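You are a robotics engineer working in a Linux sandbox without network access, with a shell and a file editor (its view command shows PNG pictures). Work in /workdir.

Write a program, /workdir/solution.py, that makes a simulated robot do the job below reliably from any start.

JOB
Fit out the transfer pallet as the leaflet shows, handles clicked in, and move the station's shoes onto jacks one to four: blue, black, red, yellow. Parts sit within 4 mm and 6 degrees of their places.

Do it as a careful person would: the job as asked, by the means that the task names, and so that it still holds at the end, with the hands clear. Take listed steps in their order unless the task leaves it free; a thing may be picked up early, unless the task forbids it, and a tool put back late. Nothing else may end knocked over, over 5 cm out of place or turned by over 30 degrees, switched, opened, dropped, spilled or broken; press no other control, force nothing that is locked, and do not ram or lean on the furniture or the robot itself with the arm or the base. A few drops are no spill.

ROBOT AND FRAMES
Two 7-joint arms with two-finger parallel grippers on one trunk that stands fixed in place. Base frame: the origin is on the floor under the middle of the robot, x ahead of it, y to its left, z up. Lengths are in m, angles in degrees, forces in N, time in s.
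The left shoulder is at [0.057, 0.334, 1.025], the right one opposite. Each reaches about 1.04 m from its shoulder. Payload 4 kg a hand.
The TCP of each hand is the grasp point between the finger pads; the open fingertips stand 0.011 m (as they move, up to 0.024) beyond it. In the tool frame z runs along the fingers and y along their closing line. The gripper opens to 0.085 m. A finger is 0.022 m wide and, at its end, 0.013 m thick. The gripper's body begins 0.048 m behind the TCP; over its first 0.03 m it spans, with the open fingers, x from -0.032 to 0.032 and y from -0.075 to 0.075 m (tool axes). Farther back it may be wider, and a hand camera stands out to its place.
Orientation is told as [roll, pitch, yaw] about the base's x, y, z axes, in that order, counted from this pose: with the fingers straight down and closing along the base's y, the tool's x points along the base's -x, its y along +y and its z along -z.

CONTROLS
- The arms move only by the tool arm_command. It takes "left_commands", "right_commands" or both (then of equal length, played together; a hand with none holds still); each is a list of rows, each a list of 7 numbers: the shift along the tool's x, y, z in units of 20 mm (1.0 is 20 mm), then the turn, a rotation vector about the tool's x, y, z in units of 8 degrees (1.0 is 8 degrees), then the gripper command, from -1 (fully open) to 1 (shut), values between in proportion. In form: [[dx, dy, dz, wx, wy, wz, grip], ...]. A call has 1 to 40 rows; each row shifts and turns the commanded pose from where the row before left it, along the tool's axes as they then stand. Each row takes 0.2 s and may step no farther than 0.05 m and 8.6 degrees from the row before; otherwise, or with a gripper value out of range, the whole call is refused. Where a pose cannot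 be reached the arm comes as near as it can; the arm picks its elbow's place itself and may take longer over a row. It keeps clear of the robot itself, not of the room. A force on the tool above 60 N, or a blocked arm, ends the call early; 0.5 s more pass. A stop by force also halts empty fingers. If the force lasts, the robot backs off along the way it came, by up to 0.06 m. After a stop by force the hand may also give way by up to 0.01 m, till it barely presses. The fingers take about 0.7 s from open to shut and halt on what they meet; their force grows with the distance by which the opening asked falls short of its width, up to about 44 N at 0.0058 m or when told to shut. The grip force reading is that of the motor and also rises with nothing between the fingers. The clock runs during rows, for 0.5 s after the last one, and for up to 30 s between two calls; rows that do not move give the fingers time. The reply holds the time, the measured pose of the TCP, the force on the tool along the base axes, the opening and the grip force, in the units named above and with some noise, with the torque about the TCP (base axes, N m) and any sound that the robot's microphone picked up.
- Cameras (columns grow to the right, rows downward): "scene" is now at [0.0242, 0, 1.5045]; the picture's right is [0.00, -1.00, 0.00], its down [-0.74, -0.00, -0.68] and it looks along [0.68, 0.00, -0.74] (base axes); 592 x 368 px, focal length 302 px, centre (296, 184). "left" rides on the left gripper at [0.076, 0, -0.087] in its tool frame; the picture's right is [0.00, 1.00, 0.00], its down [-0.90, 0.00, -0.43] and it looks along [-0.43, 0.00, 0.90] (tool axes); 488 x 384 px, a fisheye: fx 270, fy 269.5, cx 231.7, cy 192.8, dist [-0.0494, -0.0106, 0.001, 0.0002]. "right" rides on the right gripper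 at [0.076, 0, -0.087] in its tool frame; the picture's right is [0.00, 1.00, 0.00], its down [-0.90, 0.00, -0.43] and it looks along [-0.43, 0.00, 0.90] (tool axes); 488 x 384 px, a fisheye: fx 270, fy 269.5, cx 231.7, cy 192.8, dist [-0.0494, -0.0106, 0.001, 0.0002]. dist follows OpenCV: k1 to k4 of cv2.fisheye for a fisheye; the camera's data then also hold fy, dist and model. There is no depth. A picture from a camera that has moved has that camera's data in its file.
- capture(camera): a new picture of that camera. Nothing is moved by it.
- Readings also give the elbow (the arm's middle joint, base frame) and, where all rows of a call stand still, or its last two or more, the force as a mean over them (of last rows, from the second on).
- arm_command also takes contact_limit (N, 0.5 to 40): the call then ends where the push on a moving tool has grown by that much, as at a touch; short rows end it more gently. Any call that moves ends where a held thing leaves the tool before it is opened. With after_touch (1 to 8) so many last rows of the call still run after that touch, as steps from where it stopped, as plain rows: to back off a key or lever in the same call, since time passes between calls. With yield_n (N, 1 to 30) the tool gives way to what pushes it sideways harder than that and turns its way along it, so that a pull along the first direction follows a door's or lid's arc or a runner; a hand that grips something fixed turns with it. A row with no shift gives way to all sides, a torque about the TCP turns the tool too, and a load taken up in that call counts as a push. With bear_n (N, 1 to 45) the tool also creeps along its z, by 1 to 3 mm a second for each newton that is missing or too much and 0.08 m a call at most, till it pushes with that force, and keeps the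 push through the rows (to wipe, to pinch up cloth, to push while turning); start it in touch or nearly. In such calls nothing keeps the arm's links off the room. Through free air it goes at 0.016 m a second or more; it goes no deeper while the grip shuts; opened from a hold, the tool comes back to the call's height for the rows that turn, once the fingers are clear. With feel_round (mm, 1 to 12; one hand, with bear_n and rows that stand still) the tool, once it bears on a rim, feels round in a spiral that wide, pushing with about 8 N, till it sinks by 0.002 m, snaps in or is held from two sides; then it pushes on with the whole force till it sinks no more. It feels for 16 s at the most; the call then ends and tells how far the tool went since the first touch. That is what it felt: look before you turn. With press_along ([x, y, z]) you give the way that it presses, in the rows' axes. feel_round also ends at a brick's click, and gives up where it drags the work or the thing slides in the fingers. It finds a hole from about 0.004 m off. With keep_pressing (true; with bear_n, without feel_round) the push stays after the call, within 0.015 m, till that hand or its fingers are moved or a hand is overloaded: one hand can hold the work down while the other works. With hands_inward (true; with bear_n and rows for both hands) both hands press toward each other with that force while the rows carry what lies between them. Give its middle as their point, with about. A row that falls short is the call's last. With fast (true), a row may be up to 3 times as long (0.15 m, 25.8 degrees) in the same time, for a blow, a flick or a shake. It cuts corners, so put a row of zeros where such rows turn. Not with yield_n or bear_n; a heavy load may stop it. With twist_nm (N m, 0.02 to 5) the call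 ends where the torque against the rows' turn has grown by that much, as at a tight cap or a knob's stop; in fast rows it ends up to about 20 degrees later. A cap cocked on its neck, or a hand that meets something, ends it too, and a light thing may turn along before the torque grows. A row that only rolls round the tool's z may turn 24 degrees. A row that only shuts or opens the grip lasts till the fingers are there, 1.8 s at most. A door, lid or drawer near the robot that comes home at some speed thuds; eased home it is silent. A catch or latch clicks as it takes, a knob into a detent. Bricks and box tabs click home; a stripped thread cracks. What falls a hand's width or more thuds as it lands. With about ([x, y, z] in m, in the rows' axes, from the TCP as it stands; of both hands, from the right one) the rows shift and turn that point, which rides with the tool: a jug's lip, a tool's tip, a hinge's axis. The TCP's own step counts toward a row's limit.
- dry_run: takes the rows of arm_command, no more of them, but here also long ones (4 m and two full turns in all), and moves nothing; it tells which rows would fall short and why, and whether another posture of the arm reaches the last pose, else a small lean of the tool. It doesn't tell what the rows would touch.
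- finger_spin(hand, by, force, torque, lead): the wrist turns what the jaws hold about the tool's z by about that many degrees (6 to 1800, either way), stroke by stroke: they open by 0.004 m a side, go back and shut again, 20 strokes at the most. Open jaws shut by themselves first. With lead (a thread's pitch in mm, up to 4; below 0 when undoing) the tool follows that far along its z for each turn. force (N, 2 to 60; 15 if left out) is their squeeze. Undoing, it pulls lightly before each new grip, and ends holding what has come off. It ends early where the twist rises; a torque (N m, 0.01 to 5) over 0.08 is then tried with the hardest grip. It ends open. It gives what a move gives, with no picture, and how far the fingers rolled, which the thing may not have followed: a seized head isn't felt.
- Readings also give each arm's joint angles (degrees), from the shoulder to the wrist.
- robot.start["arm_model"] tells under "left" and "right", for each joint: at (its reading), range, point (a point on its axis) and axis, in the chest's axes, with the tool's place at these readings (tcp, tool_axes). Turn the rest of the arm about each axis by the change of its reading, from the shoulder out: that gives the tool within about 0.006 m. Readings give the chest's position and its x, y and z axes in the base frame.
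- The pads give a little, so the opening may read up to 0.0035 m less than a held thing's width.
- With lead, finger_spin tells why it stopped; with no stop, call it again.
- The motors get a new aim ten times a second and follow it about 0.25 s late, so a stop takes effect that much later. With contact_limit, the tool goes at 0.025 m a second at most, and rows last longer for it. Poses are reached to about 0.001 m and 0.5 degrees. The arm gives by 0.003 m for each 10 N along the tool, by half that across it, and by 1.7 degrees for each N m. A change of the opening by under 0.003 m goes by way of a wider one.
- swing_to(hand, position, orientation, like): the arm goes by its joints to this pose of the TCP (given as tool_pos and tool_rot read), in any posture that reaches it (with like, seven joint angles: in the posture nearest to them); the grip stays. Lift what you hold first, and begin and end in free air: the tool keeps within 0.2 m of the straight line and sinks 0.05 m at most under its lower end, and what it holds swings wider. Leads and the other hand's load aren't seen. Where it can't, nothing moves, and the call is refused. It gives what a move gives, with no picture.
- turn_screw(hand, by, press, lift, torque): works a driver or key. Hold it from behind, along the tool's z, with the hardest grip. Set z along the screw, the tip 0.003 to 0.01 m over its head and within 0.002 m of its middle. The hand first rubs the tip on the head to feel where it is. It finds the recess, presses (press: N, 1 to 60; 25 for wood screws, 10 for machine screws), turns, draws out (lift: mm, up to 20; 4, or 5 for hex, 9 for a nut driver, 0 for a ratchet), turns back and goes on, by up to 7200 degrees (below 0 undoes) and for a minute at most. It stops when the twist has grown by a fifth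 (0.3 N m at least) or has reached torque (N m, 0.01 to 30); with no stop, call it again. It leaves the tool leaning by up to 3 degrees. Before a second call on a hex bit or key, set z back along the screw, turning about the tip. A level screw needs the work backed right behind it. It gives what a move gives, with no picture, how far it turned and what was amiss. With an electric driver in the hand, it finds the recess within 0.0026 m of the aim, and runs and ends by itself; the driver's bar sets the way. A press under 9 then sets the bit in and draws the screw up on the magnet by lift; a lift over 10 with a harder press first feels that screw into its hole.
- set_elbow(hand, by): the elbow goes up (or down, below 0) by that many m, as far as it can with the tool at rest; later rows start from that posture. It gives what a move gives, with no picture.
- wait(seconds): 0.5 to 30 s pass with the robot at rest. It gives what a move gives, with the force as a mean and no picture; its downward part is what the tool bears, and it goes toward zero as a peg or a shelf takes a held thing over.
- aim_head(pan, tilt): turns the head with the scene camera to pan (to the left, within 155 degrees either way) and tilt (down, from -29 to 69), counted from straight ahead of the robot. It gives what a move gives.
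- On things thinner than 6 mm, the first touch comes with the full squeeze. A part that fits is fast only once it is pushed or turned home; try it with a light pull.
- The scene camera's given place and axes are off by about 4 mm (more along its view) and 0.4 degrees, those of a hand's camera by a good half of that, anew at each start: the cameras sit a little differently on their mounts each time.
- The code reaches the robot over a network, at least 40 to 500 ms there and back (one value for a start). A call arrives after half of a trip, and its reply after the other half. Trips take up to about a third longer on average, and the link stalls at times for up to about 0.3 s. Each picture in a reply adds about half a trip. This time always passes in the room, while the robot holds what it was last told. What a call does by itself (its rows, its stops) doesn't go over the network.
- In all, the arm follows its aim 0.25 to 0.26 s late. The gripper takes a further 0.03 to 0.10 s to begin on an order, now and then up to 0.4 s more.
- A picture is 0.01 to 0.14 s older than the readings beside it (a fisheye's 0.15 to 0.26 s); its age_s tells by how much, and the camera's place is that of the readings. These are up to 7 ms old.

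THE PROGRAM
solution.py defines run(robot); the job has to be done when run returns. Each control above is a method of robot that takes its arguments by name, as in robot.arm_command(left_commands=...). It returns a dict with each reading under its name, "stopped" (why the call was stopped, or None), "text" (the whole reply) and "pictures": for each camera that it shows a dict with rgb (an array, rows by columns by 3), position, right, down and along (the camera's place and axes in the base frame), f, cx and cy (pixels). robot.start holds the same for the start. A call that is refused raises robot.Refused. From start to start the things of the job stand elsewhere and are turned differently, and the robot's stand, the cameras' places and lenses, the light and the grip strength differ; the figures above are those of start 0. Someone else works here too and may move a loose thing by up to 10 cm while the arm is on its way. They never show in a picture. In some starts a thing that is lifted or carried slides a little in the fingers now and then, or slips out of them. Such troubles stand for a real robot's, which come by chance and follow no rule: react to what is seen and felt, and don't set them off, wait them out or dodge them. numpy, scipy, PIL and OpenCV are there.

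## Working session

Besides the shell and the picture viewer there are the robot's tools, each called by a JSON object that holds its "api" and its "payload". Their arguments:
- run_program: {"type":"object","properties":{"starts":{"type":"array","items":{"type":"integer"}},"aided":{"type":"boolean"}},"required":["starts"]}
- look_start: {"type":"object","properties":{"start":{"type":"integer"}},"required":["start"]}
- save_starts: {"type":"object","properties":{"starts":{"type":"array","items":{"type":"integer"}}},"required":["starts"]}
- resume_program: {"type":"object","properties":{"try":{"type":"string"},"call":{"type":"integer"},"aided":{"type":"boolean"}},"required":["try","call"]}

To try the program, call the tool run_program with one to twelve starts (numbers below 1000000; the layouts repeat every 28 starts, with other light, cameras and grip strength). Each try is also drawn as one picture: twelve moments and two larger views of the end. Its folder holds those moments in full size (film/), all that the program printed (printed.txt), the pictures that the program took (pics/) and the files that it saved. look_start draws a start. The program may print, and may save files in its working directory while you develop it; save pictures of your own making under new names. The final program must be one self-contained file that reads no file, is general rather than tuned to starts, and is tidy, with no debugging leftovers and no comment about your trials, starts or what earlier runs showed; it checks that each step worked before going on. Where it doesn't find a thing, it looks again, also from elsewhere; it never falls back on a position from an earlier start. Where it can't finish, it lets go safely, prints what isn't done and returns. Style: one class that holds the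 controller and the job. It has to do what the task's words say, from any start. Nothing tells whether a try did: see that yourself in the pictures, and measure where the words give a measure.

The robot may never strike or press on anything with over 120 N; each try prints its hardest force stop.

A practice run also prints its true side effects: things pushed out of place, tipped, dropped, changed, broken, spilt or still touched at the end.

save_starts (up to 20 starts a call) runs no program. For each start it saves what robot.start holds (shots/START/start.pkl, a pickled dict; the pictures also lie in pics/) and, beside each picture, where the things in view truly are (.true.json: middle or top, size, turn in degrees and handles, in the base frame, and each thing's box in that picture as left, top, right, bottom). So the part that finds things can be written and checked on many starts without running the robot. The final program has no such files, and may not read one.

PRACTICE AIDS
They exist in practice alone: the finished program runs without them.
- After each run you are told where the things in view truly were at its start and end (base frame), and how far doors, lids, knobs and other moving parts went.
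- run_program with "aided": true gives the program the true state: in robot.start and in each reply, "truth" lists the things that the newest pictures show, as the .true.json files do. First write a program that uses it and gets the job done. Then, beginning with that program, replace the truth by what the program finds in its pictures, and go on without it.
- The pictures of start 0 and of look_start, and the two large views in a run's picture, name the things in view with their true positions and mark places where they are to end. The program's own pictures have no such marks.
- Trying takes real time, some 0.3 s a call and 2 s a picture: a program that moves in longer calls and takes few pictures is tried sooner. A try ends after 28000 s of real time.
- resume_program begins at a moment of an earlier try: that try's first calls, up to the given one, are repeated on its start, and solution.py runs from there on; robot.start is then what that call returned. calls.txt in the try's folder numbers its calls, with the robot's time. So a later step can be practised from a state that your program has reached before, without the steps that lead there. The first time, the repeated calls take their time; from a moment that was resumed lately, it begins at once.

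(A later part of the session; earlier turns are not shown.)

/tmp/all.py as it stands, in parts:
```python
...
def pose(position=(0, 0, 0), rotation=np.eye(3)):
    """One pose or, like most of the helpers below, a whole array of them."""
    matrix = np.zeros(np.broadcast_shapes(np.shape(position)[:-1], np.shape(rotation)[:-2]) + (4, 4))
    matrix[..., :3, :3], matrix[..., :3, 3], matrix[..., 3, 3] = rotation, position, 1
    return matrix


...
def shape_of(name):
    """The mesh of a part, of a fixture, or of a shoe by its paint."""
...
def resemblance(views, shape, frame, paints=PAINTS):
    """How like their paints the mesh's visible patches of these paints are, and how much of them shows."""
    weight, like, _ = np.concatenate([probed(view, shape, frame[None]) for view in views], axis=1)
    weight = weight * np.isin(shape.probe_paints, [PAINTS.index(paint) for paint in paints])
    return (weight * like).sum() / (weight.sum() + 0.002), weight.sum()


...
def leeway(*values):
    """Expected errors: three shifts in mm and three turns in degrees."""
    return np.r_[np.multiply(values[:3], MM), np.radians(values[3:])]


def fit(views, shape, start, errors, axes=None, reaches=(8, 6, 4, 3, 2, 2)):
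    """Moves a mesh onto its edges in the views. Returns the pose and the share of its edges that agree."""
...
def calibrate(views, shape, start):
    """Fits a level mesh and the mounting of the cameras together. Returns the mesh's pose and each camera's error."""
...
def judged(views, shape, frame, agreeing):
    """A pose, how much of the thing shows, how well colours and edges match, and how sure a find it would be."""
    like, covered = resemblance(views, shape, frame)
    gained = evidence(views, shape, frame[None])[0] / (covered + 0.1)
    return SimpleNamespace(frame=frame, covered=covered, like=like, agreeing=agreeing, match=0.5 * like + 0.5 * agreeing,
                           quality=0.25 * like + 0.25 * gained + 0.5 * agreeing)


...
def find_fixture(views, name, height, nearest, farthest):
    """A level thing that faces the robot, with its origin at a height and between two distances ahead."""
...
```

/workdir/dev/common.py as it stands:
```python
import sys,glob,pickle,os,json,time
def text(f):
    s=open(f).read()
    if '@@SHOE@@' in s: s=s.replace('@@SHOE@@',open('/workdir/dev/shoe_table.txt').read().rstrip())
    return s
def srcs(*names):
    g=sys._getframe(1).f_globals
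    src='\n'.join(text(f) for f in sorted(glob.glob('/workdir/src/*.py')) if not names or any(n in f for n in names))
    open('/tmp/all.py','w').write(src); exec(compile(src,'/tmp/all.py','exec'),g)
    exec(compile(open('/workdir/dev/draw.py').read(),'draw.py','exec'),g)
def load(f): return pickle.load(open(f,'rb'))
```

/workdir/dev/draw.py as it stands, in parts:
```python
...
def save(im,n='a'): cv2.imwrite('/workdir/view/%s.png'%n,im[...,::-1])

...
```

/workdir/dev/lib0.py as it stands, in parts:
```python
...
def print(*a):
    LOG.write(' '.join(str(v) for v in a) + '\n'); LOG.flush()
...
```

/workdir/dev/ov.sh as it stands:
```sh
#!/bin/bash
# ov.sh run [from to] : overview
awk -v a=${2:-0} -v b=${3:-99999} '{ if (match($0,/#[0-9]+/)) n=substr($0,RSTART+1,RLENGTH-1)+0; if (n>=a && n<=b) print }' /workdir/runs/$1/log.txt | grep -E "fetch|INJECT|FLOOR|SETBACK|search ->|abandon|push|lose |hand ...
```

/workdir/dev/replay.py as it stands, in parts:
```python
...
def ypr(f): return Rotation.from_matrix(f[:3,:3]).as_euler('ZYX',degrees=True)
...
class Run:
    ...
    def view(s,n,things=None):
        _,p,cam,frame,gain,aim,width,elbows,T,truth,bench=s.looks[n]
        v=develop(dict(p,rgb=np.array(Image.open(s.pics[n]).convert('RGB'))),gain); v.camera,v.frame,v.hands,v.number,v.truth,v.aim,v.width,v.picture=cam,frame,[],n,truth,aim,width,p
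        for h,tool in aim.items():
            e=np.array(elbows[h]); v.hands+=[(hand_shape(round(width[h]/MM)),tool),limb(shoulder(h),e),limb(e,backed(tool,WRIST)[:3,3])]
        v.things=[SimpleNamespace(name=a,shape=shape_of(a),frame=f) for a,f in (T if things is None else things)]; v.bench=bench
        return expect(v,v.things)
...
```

{"api": "run_program", "payload": {"starts": [155,157,158,163,164,165,166,181], "aided": true}}

```text
start 155: the program ran to its end; ended at 2695 s after 1211 calls; force stops 1, the hardest at 60 N; side effects: none; picture: runs/022_start155/film.png
truly, at the start (base frame, m): jack post middle [0.551, 0.275, 0.774], turned 26.0 degrees; toe rest middle [0.525, -0.004, 0.788], turned -157.0 degrees; jack post middle [0.554, 0.17, 0.774], turned -180.0 degrees; toe rest middle [0.542, -0.251, 0.788], turned -169.0 degrees; jack post middle [0.536, -0.092, 0.774], turned -15.0 degrees; toe rest middle [0.634, -0.226, 0.788], turned 89.0 degrees; jack post middle [0.63, 0.073, 0.774], turned -171.0 degrees; toe rest middle [0.552, -0.192, 0.788], turned 37.0 degrees; small lasted shoe middle [0.699, 0.381, 0.772], turned -177.0 degrees; small lasted shoe middle [0.759, 0.231, 0.828], turned 180.0 degrees; small lasted shoe middle [0.759, 0.143, 0.828], turned 180.0 degrees; small lasted shoe middle [0.759, 0.055, 0.828], turned 180.0 degrees; pallet handle middle [0.593, -0.255, 0.774], turned 0.0 degrees; pallet handle middle [0.593, -0.38, 0.774], turned 0.0 degrees
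truly, at the end (base frame, m): jack post middle [0.818, -0.113, 0.784], turned 90.0 degrees; toe rest middle [0.702, -0.114, 0.798], turned -90.0 degrees; jack post middle [0.819, -0.289, 0.784], turned -90.0 degrees; toe rest middle [0.701, -0.377, 0.798], turned 90.0 degrees; jack post middle [0.819, -0.377, 0.784], turned -90.0 degrees; toe rest middle [0.702, -0.289, 0.798], turned -91.0 degrees; jack post middle [0.817, -0.201, 0.784], turned 90.0 degrees; toe rest middle [0.702, -0.202, 0.798], turned 90.0 degrees; small lasted shoe middle [0.699, 0.381, 0.772], turned -177.0 degrees; small lasted shoe middle [0.713, 0.253, 0.773], turned -136.0 degrees; small lasted shoe middle [0.759, 0.056, 0.828], turned 179.0 degrees; small lasted shoe middle [0.759, 0.32, 0.828], turned 179.0 degrees; pallet handle middle [0.76, -0.048, 0.781], turned -90.0 degrees; pallet handle middle [0.76, -0.442, 0.781], turned 90.0 degrees; leaflet middle [0.984, 0.055, 0.873], turned -92.0 degrees
Setback: the handle has left the right hand
Setback: the post has left the right hand
Setback: the post has left the right hand
Setback: the right hand did not shut on the handle
Setback: the post has left the right hand
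Setback: the right hand did not get where it was sent
Setback: the blue has left the left hand
Setback: the left hand did not shut on the handle
Setback: the blue has left the left hand
Setback: the blue has left the left hand
Setback: the blue has left the left hand
Setback: the blue has left the left hand
Setback: the blue has left the left hand

start 157: the program ran to its end; ended at 223 s after 115 calls; force stops 0; side effects: none; picture: runs/022_start157/film.png
truly, at the start (base frame, m): jack post middle [0.593, 0.35, 0.778], turned -90.0 degrees; toe rest middle [0.634, 0.29, 0.788], turned -81.0 degrees; jack post middle [0.567, 0.433, 0.774], turned 48.0 degrees; toe rest middle [0.546, 0.07, 0.788], turned -10.0 degrees; jack post middle [0.593, 0.21, 0.778], turned -90.0 degrees; toe rest middle [0.542, -0.288, 0.788], turned 7.0 degrees; jack post middle [0.553, -0.051, 0.774], turned 160.0 degrees; toe rest middle [0.63, 0.012, 0.788], turned -173.0 degrees; small lasted shoe middle [0.759, 0.369, 0.828], turned 180.0 degrees; small lasted shoe middle [0.759, 0.281, 0.828], turned 180.0 degrees; small lasted shoe middle [0.759, 0.193, 0.828], turned 180.0 degrees; small lasted shoe middle [0.759, 0.105, 0.828], turned 180.0 degrees; pallet handle middle [0.593, -0.205, 0.774], turned 0.0 degrees; pallet handle middle [0.593, -0.33, 0.774], turned 0.0 degrees; transfer pallet middle [0.76, -0.195, 0.752], turned -90.0 degrees
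truly, at the end (base frame, m): jack post middle [0.593, 0.35, 0.778], turned -90.0 degrees; toe rest middle [0.634, 0.29, 0.788], turned -81.0 degrees; jack post middle [0.567, 0.433, 0.774], turned 48.0 degrees; toe rest middle [0.546, 0.07, 0.788], turned -10.0 degrees; jack post middle [0.593, 0.21, 0.778], turned -90.0 degrees; toe rest middle [0.542, -0.288, 0.788], turned 7.0 degrees; jack post middle [0.553, -0.051, 0.774], turned 160.0 degrees; toe rest middle [0.63, 0.012, 0.788], turned -173.0 degrees; small lasted shoe middle [0.759, 0.369, 0.828], turned 180.0 degrees; small lasted shoe middle [0.759, 0.281, 0.828], turned 180.0 degrees; small lasted shoe middle [0.759, 0.193, 0.828], turned 180.0 degrees; small lasted shoe middle [0.759, 0.105, 0.828], turned 180.0 degrees; pallet handle middle [0.593, -0.205, 0.774], turned 0.0 degrees; pallet handle middle [0.593, -0.33, 0.774], turned 0.0 degrees
Setback: the pallet is not in the pictures
Setback: the pallet is not in the pictures
Setback: the pallet is not in the pictures
Setback: the pallet is not in the pictures
Not done: handle at 197 mm from the middle; handle at -197 mm from the middle; post at 132 mm from the middle; post at 44 mm from the middle; post at -44 mm from the middle; post at -132 mm from the middle; rest at 132 mm from the middle; rest at 44 mm from the middle; rest at -44 mm from the middle; rest at -132 mm from the middle; blue at 132 mm from the middle; black at 44 mm from the middle; red at -44 mm from the middle; yellow at -132 mm from the middle

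start 158: the program ran to its end; ended at 2686 s after 1209 calls; force stops 0; side effects: pl shoe black is still touched; picture: runs/022_start158/film.png
truly, at the start (base frame, m): jack post middle [0.705, 0.417, 0.774], turned 143.0 degrees; toe rest middle [0.643, -0.035, 0.788], turned 98.0 degrees; jack post middle [0.593, 0.23, 0.778], turned -90.0 degrees; toe rest middle [0.558, 0.023, 0.788], turned 99.0 degrees; jack post middle [0.593, 0.16, 0.778], turned -90.0 degrees; toe rest middle [0.551, -0.15, 0.788], turned 64.0 degrees; jack post middle [0.593, 0.09, 0.778], turned -90.0 degrees; toe rest middle [0.618, -0.519, 0.788], turned 124.0 degrees; small lasted shoe middle [0.759, 0.319, 0.828], turned 180.0 degrees; small lasted shoe middle [0.759, 0.231, 0.828], turned 180.0 degrees; small lasted shoe middle [0.759, 0.143, 0.828], turned 180.0 degrees; small lasted shoe middle [0.759, 0.055, 0.828], turned 180.0 degrees; pallet handle middle [0.593, -0.255, 0.774], turned 0.0 degrees; pallet handle middle [0.593, -0.38, 0.774], turned 0.0 degrees
truly, at the end (base frame, m): jack post middle [0.818, -0.113, 0.784], turned 90.0 degrees; toe rest middle [0.702, -0.201, 0.798], turned 90.0 degrees; jack post middle [0.818, -0.202, 0.784], turned -90.0 degrees; toe rest middle [0.701, -0.113, 0.798], turned -90.0 degrees; jack post middle [0.818, -0.289, 0.784], turned -90.0 degrees; toe rest middle [0.703, -0.289, 0.798], turned 90.0 degrees; jack post middle [0.818, -0.377, 0.784], turned -90.0 degrees; toe rest middle [0.702, -0.378, 0.798], turned 90.0 degrees; small lasted shoe middle [0.759, 0.319, 0.828], turned 180.0 degrees; small lasted shoe middle [0.759, -0.11, 0.841], turned 179.0 degrees; small lasted shoe middle [0.622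, -0.001, 0.775], turned -180.0 degrees; small lasted shoe middle [0.787, -0.005, 0.827], turned 147.0 degrees; pallet handle middle [0.76, -0.048, 0.781], turned -90.0 degrees; pallet handle middle [0.76, -0.442, 0.781], turned 90.0 degrees; transfer pallet middle [0.76, -0.245, 0.752], turned -90.0 degrees; leaflet middle [1.03, -0.18, 0.873], turned -110.0 degrees
Setback: the post has left the left hand
Setback: the post has left the left hand
Setback: the blue has left the left hand
Setback: the yellow has slid in the fingers
Setback: the yellow has left the left hand
Setback: the blue does not go into its place
Setback: the black has left the left hand
Setback: the black has left the right hand
Setback: the black has left the right hand

start 163: the program ran to its end; ended at 1980 s after 948 calls; force stops 0; side effects: none; picture: runs/022_start163/film.png
truly, at the start (base frame, m): jack post middle [0.566, 0.356, 0.774], turned 116.0 degrees; toe rest middle [0.548, -0.14, 0.788], turned -150.0 degrees; jack post middle [0.593, 0.18, 0.778], turned -90.0 degrees; toe rest middle [0.634, -0.324, 0.788], turned -175.0 degrees; jack post middle [0.636, 0.246, 0.774], turned 90.0 degrees; toe rest middle [0.551, -0.357, 0.788], turned 83.0 degrees; jack post middle [0.551, 0.006, 0.774], turned -22.0 degrees; toe rest middle [0.552, -0.231, 0.788], turned -41.0 degrees; small lasted shoe middle [0.693, 0.365, 0.772], turned -179.0 degrees; small lasted shoe middle [0.759, 0.181, 0.828], turned 180.0 degrees; small lasted shoe middle [0.759, 0.093, 0.828], turned 180.0 degrees; small lasted shoe middle [0.759, 0.005, 0.828], turned 180.0 degrees; pallet handle middle [0.593, -0.305, 0.774], turned 0.0 degrees; pallet handle middle [0.593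, -0.43, 0.774], turned 0.0 degrees
truly, at the end (base frame, m): jack post middle [0.818, -0.163, 0.784], turned 89.0 degrees; toe rest middle [0.701, -0.163, 0.798], turned -90.0 degrees; jack post middle [0.818, -0.339, 0.784], turned -91.0 degrees; toe rest middle [0.702, -0.34, 0.798], turned 90.0 degrees; jack post middle [0.818, -0.251, 0.784], turned 89.0 degrees; toe rest middle [0.702, -0.427, 0.798], turned -90.0 degrees; jack post middle [0.818, -0.427, 0.784], turned 89.0 degrees; toe rest middle [0.701, -0.25, 0.798], turned 90.0 degrees; small lasted shoe middle [0.759, -0.338, 0.841], turned 180.0 degrees; small lasted shoe middle [0.759, -0.159, 0.84], turned 179.0 degrees; small lasted shoe middle [0.759, -0.425, 0.841], turned 179.0 degrees; small lasted shoe middle [0.759, -0.249, 0.841], turned 180.0 degrees; pallet handle middle [0.76, -0.098, 0.781], turned -90.0 degrees; pallet handle middle [0.76, -0.492, 0.781], turned 90.0 degrees; scrap tray middle [0.645, 0.85, 0.755], turned -90.0 degrees
Setback: the handle has left the right hand
Setback: the right hand did not shut on the handle
Setback: the post has left the right hand
The pallet is fitted out.

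start 164: the program ran to its end; ended at 2345 s after 1198 calls; force stops 0; side effects: pl shoe black on the floor; picture: runs/022_start164/film.png
truly, at the start (base frame, m): jack post middle [0.544, 0.06, 0.774], turned -171.0 degrees; toe rest middle [0.547, -0.034, 0.788], turned 13.0 degrees; jack post middle [0.559, 0.467, 0.774], turned -22.0 degrees; toe rest middle [0.634, -0.244, 0.788], turned -25.0 degrees; jack post middle [0.541, 0.222, 0.774], turned -32.0 degrees; toe rest middle [0.551, -0.288, 0.788], turned -141.0 degrees; jack post middle [0.593, 0.14, 0.778], turned -90.0 degrees; toe rest middle [0.527, -0.197, 0.788], turned 5.0 degrees; small lasted shoe middle [0.772, 0.445, 0.772], turned 172.0 degrees; small lasted shoe middle [0.759, 0.281, 0.828], turned 180.0 degrees; small lasted shoe middle [0.759, 0.193, 0.828], turned 180.0 degrees; small lasted shoe middle [0.759, 0.105, 0.828], turned 180.0 degrees; pallet handle middle [0.593, -0.205, 0.774], turned 0.0 degrees; pallet handle middle [0.593, -0.33, 0.774], turned 0.0 degrees
truly, at the end (base frame, m): jack post middle [0.817, -0.327, 0.784], turned 90.0 degrees; toe rest middle [0.7, -0.063, 0.798], turned 90.0 degrees; jack post middle [0.817, -0.063, 0.784], turned -88.0 degrees; toe rest middle [0.702, -0.239, 0.798], turned -90.0 degrees; jack post middle [0.817, -0.152, 0.784], turned -90.0 degrees; toe rest middle [0.702, -0.327, 0.798], turned -90.0 degrees; jack post middle [0.817, -0.239, 0.784], turned -90.0 degrees; toe rest middle [0.701, -0.152, 0.798], turned 90.0 degrees; small lasted shoe middle [0.758, -0.238, 0.841], turned -180.0 degrees; small lasted shoe middle [0.758, -0.063, 0.841], turned -178.0 degrees; small lasted shoe middle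 [0.759, -0.324, 0.841], turned 179.0 degrees; small lasted shoe middle [0.334, 0.061, 0.023], turned -71.0 degrees; pallet handle middle [0.758, 0.002, 0.781], turned 90.0 degrees; pallet handle middle [0.76, -0.392, 0.781], turned -90.0 degrees; scrap tray middle [0.645, 0.95, 0.755], turned -90.0 degrees
Setback: the post has left the left hand
Setback: the blue has slid in the fingers
Setback: the blue has left the left hand
Setback: the red has slid in the fingers
Setback: the red has slid in the fingers
Setback: the red has left the left hand
Setback: the black has slid in the fingers
Setback: the black has slid in the fingers
Setback: the black has slid in the fingers
Setback: the black has left the right hand
Not done: black at 44 mm from the middle

start 165: the program ran to its end; ended at 1606 s after 787 calls; force stops 0; side effects: pl handle0 on the floor; picture: runs/022_start165/film.png
truly, at the start (base frame, m): jack post middle [0.542, 0.26, 0.774], turned -168.0 degrees; toe rest middle [0.629, -0.1, 0.788], turned -126.0 degrees; jack post middle [0.629, 0.439, 0.774], turned 89.0 degrees; toe rest middle [0.636, -0.246, 0.788], turned -21.0 degrees; jack post middle [0.593, 0.16, 0.778], turned -90.0 degrees; toe rest middle [0.535, 0.091, 0.788], turned 95.0 degrees; jack post middle [0.593, 0.09, 0.778], turned -90.0 degrees; toe rest middle [0.523, 0.034, 0.788], turned 16.0 degrees; small lasted shoe middle [0.759, 0.319, 0.828], turned 180.0 degrees; small lasted shoe middle [0.759, 0.231, 0.828], turned 180.0 degrees; small lasted shoe middle [0.759, 0.143, 0.828], turned 180.0 degrees; small lasted shoe middle [0.759, 0.055, 0.828], turned 180.0 degrees; pallet handle middle [0.593, -0.255, 0.774], turned 0.0 degrees;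 pallet handle middle [0.593, -0.38, 0.774], turned 0.0 degrees; transfer pallet middle [0.76, -0.245, 0.752], turned -90.0 degrees
truly, at the end (base frame, m): toe rest middle [0.702, -0.289, 0.798], turned -90.0 degrees; jack post middle [0.818, -0.113, 0.784], turned -89.0 degrees; toe rest middle [0.702, -0.377, 0.798], turned -89.0 degrees; jack post middle [0.818, -0.289, 0.784], turned -90.0 degrees; toe rest middle [0.698, -0.113, 0.799], turned 90.0 degrees; jack post middle [0.818, -0.377, 0.784], turned -90.0 degrees; toe rest middle [0.701, -0.201, 0.798], turned 90.0 degrees; small lasted shoe middle [0.759, -0.286, 0.841], turned 180.0 degrees; small lasted shoe middle [0.758, -0.113, 0.84], turned -178.0 degrees; small lasted shoe middle [0.759, -0.375, 0.841], turned 180.0 degrees; small lasted shoe middle [0.759, -0.199, 0.841], turned -179.0 degrees; pallet handle middle [0.76, -0.442, 0.781], turned 90.0 degrees; scrap tray middle [0.645, 0.9, 0.755], turned -90.0 degrees
Setback: the handle has left the right hand
Setback: the blue has slid in the fingers
Setback: the black has left the right hand
Not done: handle at 197 mm from the middle

start 166: the program ran to its end; ended at 1759 s after 887 calls; force stops 0; side effects: none; picture: runs/022_start166/film.png
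truly, at the start (base frame, m): jack post middle [0.629, 0.342, 0.774], turned 122.0 degrees; toe rest middle [0.519, -0.082, 0.788], turned -62.0 degrees; jack post middle [0.548, 0.271, 0.774], turned 87.0 degrees; toe rest middle [0.528, -0.334, 0.788], turned -120.0 degrees; jack post middle [0.593, 0.06, 0.778], turned -90.0 degrees; toe rest middle [0.646, -0.451, 0.788], turned -88.0 degrees; jack post middle [0.593, -0.01, 0.778], turned -90.0 degrees; toe rest middle [0.545, -0.204, 0.788], turned 115.0 degrees; small lasted shoe middle [0.745, 0.284, 0.774], turned -146.0 degrees; small lasted shoe middle [0.759, 0.131, 0.828], turned 180.0 degrees; small lasted shoe middle [0.759, 0.043, 0.828], turned 180.0 degrees; small lasted shoe middle [0.759, -0.045, 0.828], turned 180.0 degrees; pallet handle middle [0.593, -0.355, 0.774], turned 0.0 degrees; pallet handle middle [0.593, -0.48, 0.774], turned 0.0 degrees; transfer pallet middle [0.76, -0.345, 0.752], turned -90.0 degrees
truly, at the end (base frame, m): jack post middle [0.818, -0.213, 0.784], turned 90.0 degrees; toe rest middle [0.702, -0.213, 0.798], turned 90.0 degrees; jack post middle [0.818, -0.301, 0.784], turned 90.0 degrees; toe rest middle [0.702, -0.389, 0.798], turned 90.0 degrees; jack post middle [0.818, -0.389, 0.784], turned -90.0 degrees; toe rest middle [0.701, -0.478, 0.798], turned -90.0 degrees; jack post middle [0.818, -0.477, 0.784], turned -90.0 degrees; toe rest middle [0.701, -0.302, 0.798], turned -90.0 degrees; small lasted shoe middle [0.759, -0.387, 0.841], turned 180.0 degrees; small lasted shoe middle [0.759, -0.211, 0.841], turned 179.0 degrees; small lasted shoe middle [0.759, -0.475, 0.841], turned -180.0 degrees; small lasted shoe middle [0.759, -0.299, 0.841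], turned 180.0 degrees; pallet handle middle [0.76, -0.148, 0.781], turned 90.0 degrees; pallet handle middle [0.76, -0.542, 0.781], turned -90.0 degrees; scrap tray middle [0.645, 0.8, 0.755], turned -90.0 degrees
Setback: the handle has left the right hand
Setback: the black does not go into its place
Setback: the red has left the right hand
Setback: the yellow has left the left hand
Setback: the red has left the left hand
The pallet is fitted out.

start 181: the program ran to its end; ended at 1543 s after 630 calls; force stops 0; side effects: none; picture: runs/022_start181/film.png
truly, at the start (base frame, m): jack post middle [0.57, 0.355, 0.774], turned -80.0 degrees; toe rest middle [0.631, -0.213, 0.788], turned -24.0 degrees; jack post middle [0.537, 0.238, 0.774], turned 22.0 degrees; toe rest middle [0.552, 0.051, 0.788], turned 63.0 degrees; jack post middle [0.593, 0.16, 0.778], turned -90.0 degrees; toe rest middle [0.527, -0.008, 0.788], turned 160.0 degrees; jack post middle [0.532, -0.234, 0.774], turned -180.0 degrees; toe rest middle [0.639, 0.054, 0.788], turned -72.0 degrees; small lasted shoe middle [0.735, 0.373, 0.771], turned -52.0 degrees; small lasted shoe middle [0.759, 0.231, 0.828], turned 180.0 degrees; small lasted shoe middle [0.759, 0.143, 0.828], turned 180.0 degrees; small lasted shoe middle [0.759, 0.055, 0.828], turned 180.0 degrees; pallet handle middle [0.593, -0.255, 0.774], turned 0.0 degrees; pallet handle middle [0.593, -0.38, 0.774], turned 0.0 degrees
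truly, at the end (base frame, m): toe rest middle [0.702, -0.376, 0.798], turned -90.0 degrees; jack post middle [0.818, -0.201, 0.784], turned -90.0 degrees; toe rest middle [0.701, -0.201, 0.798], turned 90.0 degrees; jack post middle [0.818, -0.289, 0.784], turned -90.0 degrees; toe rest middle [0.702, -0.288, 0.798], turned -90.0 degrees; jack post middle [0.818, -0.377, 0.784], turned 90.0 degrees; toe rest middle [0.702, -0.113, 0.798], turned -90.0 degrees; small lasted shoe middle [0.759, -0.286, 0.841], turned 179.0 degrees; small lasted shoe middle [0.759, -0.112, 0.841], turned 179.0 degrees; small lasted shoe middle [0.759, -0.374, 0.841], turned 180.0 degrees; small lasted shoe middle [0.76, -0.199, 0.84], turned 180.0 degrees; pallet handle middle [0.76, -0.048, 0.781], turned -90.0 degrees; pallet handle middle [0.76, -0.442, 0.781], turned 90.0 degrees; scrap tray middle [0.645, 0.9, 0.755], turned -90.0 degrees
Setback: the red has left the left hand
Setback: the red does not go into its place
The pallet is fitted out.
```

```bash
cd /workdir; sort -n /tmp/mem.txt | tail -1; ls runs/022_start157/pics | head -14 | tr '\n' ' '; cd dev; cat > t54.py <<'E'
from replay import *
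r=Run('022_start157'); ns=list(r.looks)[:9]; V=[r.view(n) for n in ns]
print([v.gain.round(2) for v in V])
raw=[np.array(Image.open(r.pics[n]).convert('RGB')) for n in (ns[0],ns[7],ns[8])]
ims=[cv2.resize(x,(594,396)) for x in raw]+[cv2.resize(V[k].image.clip(0,255).astype(np.uint8),(594,396)) for k in (0,7,8)]
Image.fromarray(np.vstack([np.hstack(ims[:3]),np.hstack(ims[3:])])).save('/workdir/view/a.png')
p=find_fixture(V,'pallet',0.764,0.55,0.95); print(p)
T=pose((0.76,-0.195,0.764)); s=shape_of('pallet')
seen=judged(V,s,*fit(V,s,T,leeway(20,20,.2,.01,.01,4),reaches=(12,8,5,3,2))); print(seen,resemblance(V,s,seen.frame,['yellow']))
E
python3 t54.py
```

```text
2843 1143
000_left.json 000_left.png 000_right.json 000_right.png 000_scene.json 000_scene.png 006_scene.json 006_scene.png 009_left.json 009_left.png 013_left.json 013_left.png 017_left.json 017_left.png [array([0.94, 0.96, 0.97], dtype=float32), array([0.8 , 0.74, 0.67], dtype=float32), array([0.93, 0.87, 0.81], dtype=float32), array([1.05, 1.  , 0.94], dtype=float32), array([0.91, 0.84, 0.76], dtype=float32), array([0.88, 0.88, 0.85], dtype=float32), array([1.  , 1.01, 0.99], dtype=float32), array([1.01, 1.02, 1.01], dtype=float32), array([0.85, 0.86, 0.81], dtype=float32)]
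namespace(frame=array([[ 1.  ,  0.02,  0.  ,  0.76],
       [-0.02,  1.  , -0.  , -0.2 ],
       [-0.  ,  0.  ,  1.  ,  0.76],
       [ 0.  ,  0.  ,  0.  ,  1.  ]]), covered=np.float64(8.355968029262561), like=np.float64(0.7913154172828885), agreeing=np.float64(0.20928923564849203), match=np.float64(0.5003023264656903), quality=np.float64(0.3072951749858776))
namespace(frame=array([[ 1.  ,  0.01,  0.  ,  0.76],
       [-0.01,  1.  ,  0.  , -0.2 ],
       [-0.  , -0.  ,  1.  ,  0.76],
       [ 0.  ,  0.  ,  0.  ,  1.  ]]), covered=np.float64(8.380913416385555), like=np.float64(0.7926948617690835), agreeing=np.float64(0.25293901741618646), match=np.float64(0.522816939592635), quality=np.float64(0.46335794945466335)) (np.float64(0.3660847451635717), np.float64(0.6821903827734048))
```

View /workdir/view/a.png

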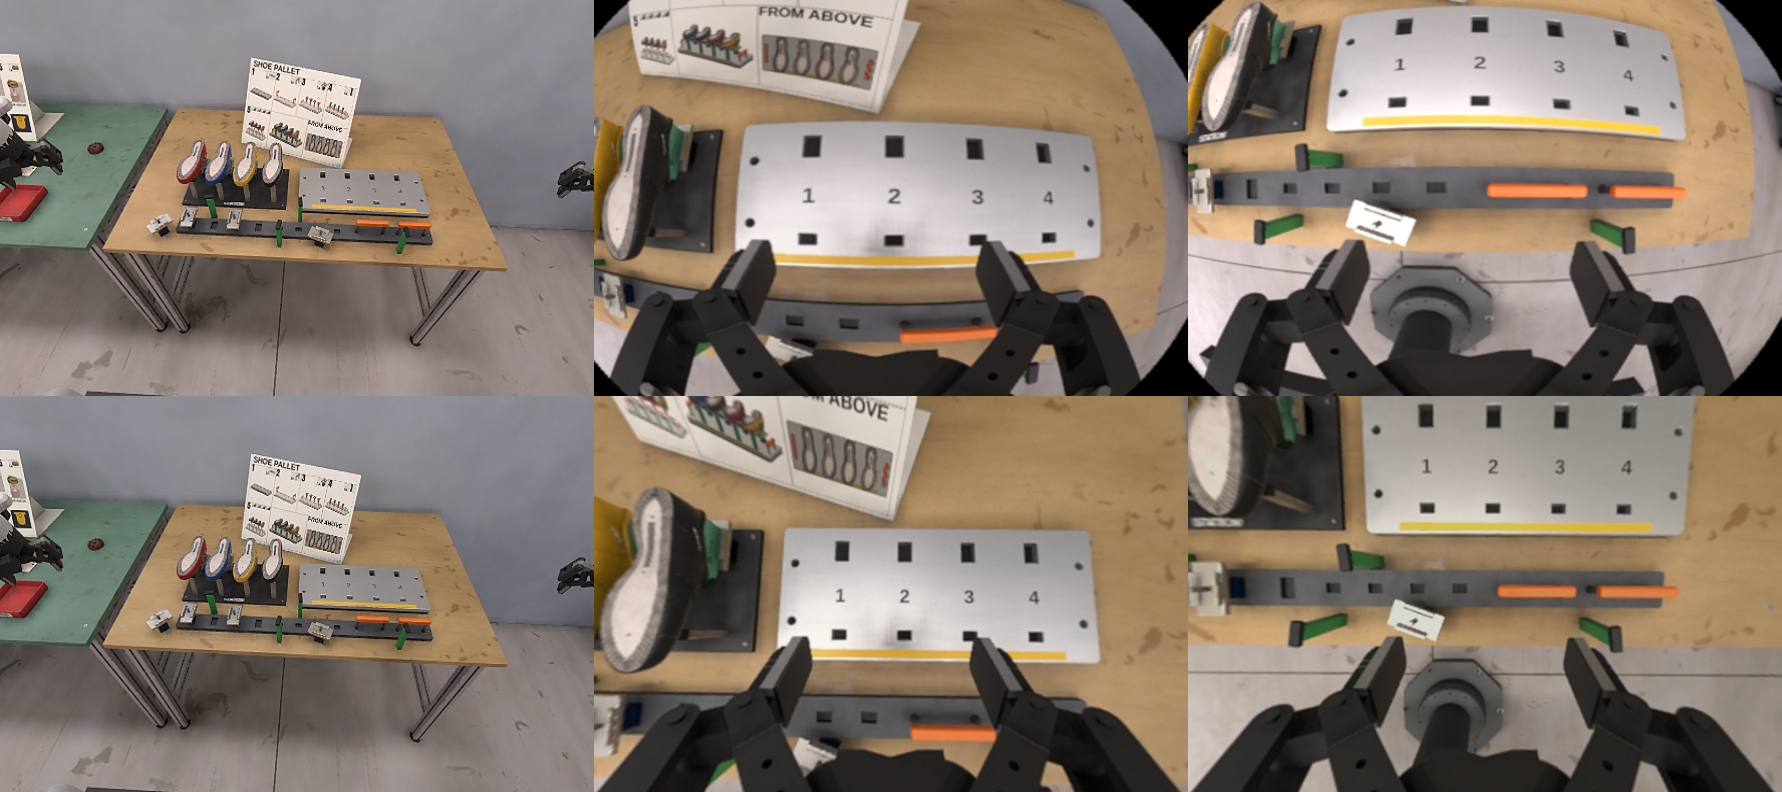

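```bash
cd /workdir/dev; cat > t55.py <<'E'
from replay import *
for name in sys.argv[1:]:
    r=Run(name); ns=[n for n in r.looks if n<=54][:9 if '157' in name else 17]; V=[r.view(n,[]) for n in ns]
    p=find_fixture(V[:9],'pallet',0.764,0.55,0.95); s=shape_of('pallet')
    f,err=calibrate(V,s,p.frame)
    for v in V: v.frame=v.frame@err[v.camera]
    seen=judged(V,s,*fit(V,s,f,leeway(*[.1]*6),reaches=(2,)))
    print(name,'q %.2f -> agree %.2f match %.2f'%(p.quality,seen.agreeing,seen.match),(f[:3,3]*1000).round(1),ypr(f).round(1),{c:(e[:3,3]*1000).round(1).tolist() for c,e in err.items()},flush=True)
E
(python3 t55.py 022_start157 022_start155 022_start158 022_start163 > /tmp/a.txt 2>&1 &); python3 t55.py 022_start164 022_start165 022_start166 022_start181; sleep 5; cat /tmp/a.txt; ./ov.sh 022_start155 0 1300 118 | grep -v "set_down c[0-2]\."
```

```text
022_start164 q 0.41 -> agree 0.69 match 0.77 [ 760.2 -194.7  763.8] [-0.  0. -0.] {'left': [1.2, 1.2, -0.2], 'right': [-0.4, 1.7, 4.5], 'scene': [1.9, 1.6, -8.6]}
022_start165 q 0.53 -> agree 0.79 match 0.83 [ 759.6 -245.3  763.6] [-0.1 -0.   0. ] {'left': [-2.2, 1.3, -2.1], 'right': [0.7, -0.5, -1.3], 'scene': [1.1, -1.6, 2.8]}
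022_start166 q 0.59 -> agree 0.76 match 0.82 [ 759.8 -344.9  763.8] [-0. -0.  0.] {'left': [-0.6, 2.2, -7.4], 'right': [0.8, 1.1, -1.0], 'scene': [0.5, -1.2, -7.8]}
022_start181 q 0.56 -> agree 0.79 match 0.83 [ 759.6 -245.1  764.1] [-0.  0. -0.] {'left': [2.1, 0.2, 2.0], 'right': [-0.8, -0.1, 4.3], 'scene': [1.6, 0.9, 1.5]}
022_start157 q 0.31 -> agree 0.72 match 0.79 [ 759.3 -193.2  763.7] [-0.1 -0.   0. ] {'left': [-1.3, 2.8, 6.0], 'right': [-0.7, 0.6, -8.4], 'scene': [2.2, 0.7, 3.6]}
022_start155 q 0.56 -> agree 0.74 match 0.80 [ 759.7 -245.3  763.7] [ 0. -0.  0.] {'left': [0.5, -1.6, 7.9], 'right': [-0.7, 0.8, 0.6], 'scene': [1.9, 0.9, -2.6]}
022_start158 q 0.54 -> agree 0.78 match 0.83 [ 759.7 -245.2  764.2] [-0. -0. -0.] {'left': [-1.0, 2.5, 0.1], 'right': [0.3, 0.7, -6.2], 'scene': [1.1, 0.3, -0.9]}
022_start163 q 0.61 -> agree 0.76 match 0.82 [ 759.9 -294.9  763.3] [-0. -0.  0.] {'left': [0.3, 0.5, 0.6], 'right': [3.9, 2.2, 0.3], 'scene': [1.0, -0.4, 0.8]}
#54 fetch handle [593 -380 744][90 0 0] c0.5 right at [-5 0 36] w 14 o 40 tilt 15 az -90 s0.4
#80 fetch handle [592 -255 744][-90 0 0] c5.5 right at [9 0 41] w 14 o 40 tilt 45 az 90 s0.1
#94 set_down c4.1 pallet [760 -49 749][180 0 0] tilt 45 az -0 s1.1
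#95 lose handle [734 -60 836][152 -15 -25]
SETBACK the handle has left the right hand
#110 search -> handle|  (51s)
#138 search -> | [726 -72 748][133 -1 -63] (63s)
#138 fetch handle [726 -72 748][133 -1 -63] c87.3 left at [-16 -3 53] w 16 o 32 tilt 36 az -64 s0.1
#138 push handle [-61 -35 0] c2.9 at [714 -90 771] right tilt 5 az 90 s0.3
#144 lose handle [683 -96 748][133 -1 -63]
#159 search -> handle|  (42s)
#187 search -> handle|  (116s)
#202 search -> handle|  (67s)
#230 search -> handle|  (93s)
#230 fetch post [551 275 740][-65 0 0] c1.9 left at [7 0 40] w 35 o 60 tilt 45 az -65 s0.5
#256 fetch post [554 170 740][-90 0 0] c0.5 right at [-5 0 30] w 35 o 60 tilt 15 az 90 s0.1
#273 lose post [581 130 874][-100 -2 -1]
SETBACK the post has left the right hand
#289 search -> handle| [549 200 748][94 0 -76] (62s)
#289 fetch post [536 -92 740][75 0 0] c0.6 right at [3 0 37] w 35 o 60 tilt 15 az 75 s0.2
#314 fetch post [630 73 740][98 0 0] c5.1 right at [0 -5 27] w 67 o 85 tilt 15 az 8 s0.1
#327 lose post [630 71 769][99 0 0]
SETBACK the post has left the right hand
#342 search -> | [646 70 746][90 0 -55] (56s)
#342 fetch handle [614 -135 802][-64 -13 -140] c9.8 right at [40 13 33] w 10 o 36 tilt 14 az -86 s0.0
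#354 lose handle [616 -133 805][-65 -13 -143]
SETBACK the right hand did not shut on the handle
#370 search -> handle|  (52s)
#400 search -> handle|  (107s)
#414 search -> handle|  (57s)
#442 search -> handle|  (86s)
#442 fetch post [549 200 748][94 0 -76] c7.0 right at [0 7 37] w 67 o 85 tilt 31 az 4 s0.3
#456 set_down c7.1 None [630 -520 740] tilt 47 az 90 s1.3
#457 lose post [631 -491 874][3 -4 -4]
SETBACK the post has left the right hand
#472 search -> handle| [635 -394 752][-147 27 -59] (56s)
#472 fetch post [635 -394 752][-147 27 -59] c9.4 right at [0 1 42] w 67 o 85 tilt 50 az 98 s1.5
SETBACK the right hand did not get where it was sent
#479 fetch post [635 -394 752][-147 27 -59] c9.9 right at [0 5 36] w 67 o 85 tilt 39 az 84 s0.0
#493 set_down c5.5 None [630 -520 740] tilt 29 az 87 s0.7
#501 fetch post [630 -520 740] c5.2 right at [3 0 37] w 35 o 60 tilt 15 az 0 s0.0
#524 fetch post [646 70 746][90 0 -55] c13.2 right at [0 2 42] w 67 o 85 tilt 10 az -1 s0.1
#539 hand_over c11.8 at [5 0 27] w 18 o 44
#568 hand_over c7.3 at [1 0 44] w 35 o 61
#604 fetch rest [524 -4 740][-64 0 0] c0.4 right at [0 5 67] w 12 o 40 tilt 15 az 26 s0.0
#628 fetch rest [551 -192 740][-54 0 0] c0.3 right at [0 0 66] w 12 o 40 tilt 0 az -107 s0.0
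#650 fetch rest [633 -227 740][-1 0 0] c0.7 right at [0 3 74] w 12 o 40 tilt 15 az 89 s0.3
#673 fetch rest [542 -251 740][103 0 0] c0.3 right at [0 5 67] w 12 o 40 tilt 15 az -167 s0.0
#696 fetch blue [816 229 785][-2 0 3] c3.7 left at [-20 -1 67] w 41 o 68 tilt 40 az 5 s0.9
#713 lose blue [817 128 890][0 1 2]
SETBACK the blue has left the left hand
#728 search -> | [778 246 770][22 -10 -66] (27s)
#728 fetch black [817 52 784] c4.4 left at [-25 -1 56] w 43 o 68 tilt 30 az 3 s0.1
#743 set_down c3.8 station [817 317 785] tilt 30 az 3 s0.3
#754 lose black [818 315 785]
#754 lose blue [778 246 770][22 -10 -66]
#769 lose red [770 383 768][3 -31 1]
#769 search -> | [773 240 770][22 6 -86] (31s)
#769 fetch handle [604 -154 746][-65 -13 -73] c10.1 left at [40 10 23] w 10 o 20 tilt 34 az 6 s0.2
#780 lose handle [602 -152 745][-66 -14 -72]
SETBACK the left hand did not shut on the handle
#797 search -> handle|  (59s)
#826 search -> handle|  (70s)
#841 search -> handle|  (58s)
#869 search -> handle|  (72s)
#869 fetch blue [773 240 770][22 6 -86] c14.2 left at [-98 -1 67] w 37 o 64 tilt 24 az 30 s0.2
#886 lose blue [773 243 914][22 6 -84]
SETBACK the blue has left the left hand
#901 search -> handle| [781 259 763][41 5 -80] (41s)
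#901 fetch blue [781 259 763][41 5 -80] c91.7 left at [-129 19 68] w 31 o 56 tilt 33 az 57 s0.3
#901 push blue [-10 39 0] c9.6 at [678 210 793] left tilt 25 az 30 s0.0
#907 lose blue [773 286 763][41 5 -80]
#922 search -> | [769 248 768][23 3 -85] (26s)
#922 fetch handle [697 -110 747][115 12 -75] c87.5 right at [19 -3 53] w 15 o 24 tilt 24 az -73 s0.4
#922 push handle [-18 -68 0] c10.3 at [651 -62 745] left tilt 15 az -90 s0.0
#928 lose handle [684 -158 747][115 12 -75]
#943 search -> | [682 -188 755][90 -1 -96] (30s)
#943 fetch handle [682 -188 755][90 -1 -96] c31.8 left at [40 -2 22] w 10 o 36 tilt 51 az 0 s0.5
#959 hand_over c15.4 at [-17 -3 54] w 15 o 41
#968 hand_over c24.5 at [-21 -10 54] w 15 o 41
#978 hand_over c20.4 at [-16 -3 54] w 15 o 41
#1006 hand_over c8.5 at [-2 0 51] w 14 o 40
#1047 press handle
#1054 press -> True (10s)
#1054 fetch blue [769 248 768][23 3 -85] c12.0 left at [-91 11 67] w 39 o 64 tilt 27 az 34 s0.5
#1070 hand_over c7.2 at [-29 -1 62] w 43 o 69
#1072 lose blue [766 243 912][27 11 -86]
SETBACK the blue has left the left hand
#1087 search -> | [779 254 762][38 4 -81] (32s)
#1087 fetch yellow [816 146 785][0 1 3] c5.3 left at [-25 -1 56] w 43 o 68 tilt 30 az 9 s0.1
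#1102 set_down c5.0 station [816 51 785] tilt 30 az 2 s0.1
#1116 fetch blue [779 254 762][38 4 -81] c13.4 left at [-94 4 67] w 38 o 52 tilt 37 az 50 s0.2
#1131 hand_over c6.7 at [-27 1 47] w 43 o 69
#1132 lose blue [776 253 912][39 5 -80]
SETBACK the blue has left the left hand
#1147 search -> | [772 255 761][38 4 -79] (23s)
#1147 fetch blue [772 255 761][38 4 -79] c14.0 left at [-91 11 67] w 39 o 56 tilt 28 az 59 s0.3
#1163 lose blue [771 254 870][39 13 -77]
SETBACK the blue has left the left hand
#1178 search -> | [771 254 761][34 4 -78] (18s)
#1178 fetch blue [771 254 761][34 4 -78] c13.6 left at [-94 5 67] w 39 o 64 tilt 28 az 57 s0.4
#1193 hand_over c9.1 at [-27 1 47] w 43 o 69
#1195 lose blue [780 255 925][34 4 -78]
SETBACK the blue has left the left hand
#1210 search -> | [784 262 762][43 5 -80] (22s)
VERDICT han 1/0/0 han 1/0/0 pos 0/0/0 pos 1/0/0 pos 1/0/0 pos 1/0/0 res 1/0/0 res 1/0/0 res 0/1/0 res 1/0/0 blu 168/1/
END calls 1211 2685 real 4147 cpu 1067
```

```bash
cd /workdir; ls; wc -l src/*; ls runs | tail -30; df -h . | tail -1
```

```text
dev
pics
runs
shots
solution.py
src
start0
view
   203 src/10_geometry.py
   143 src/20_models.py
   291 src/30_vision.py
   130 src/35_find.py
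   109 src/40_arm.py
   156 src/45_grips.py
   339 src/50_job.py
   645 src/55_job.py
  2016 total
017_start27
017_start9
018_start112
018_start117
018_start118
018_start123
018_start125
018_start128
018_start133
018_start134
019_start118
019_start125
019_start128
020_start141
020_start142
020_start143
020_start144
020_start146
020_start147
020_start150
020_start153
021_start153
022_start155
022_start157
022_start158
022_start163
022_start164
022_start165
022_start166
022_start181
/dev/vda        252G  2.4G   79G   3% /
```

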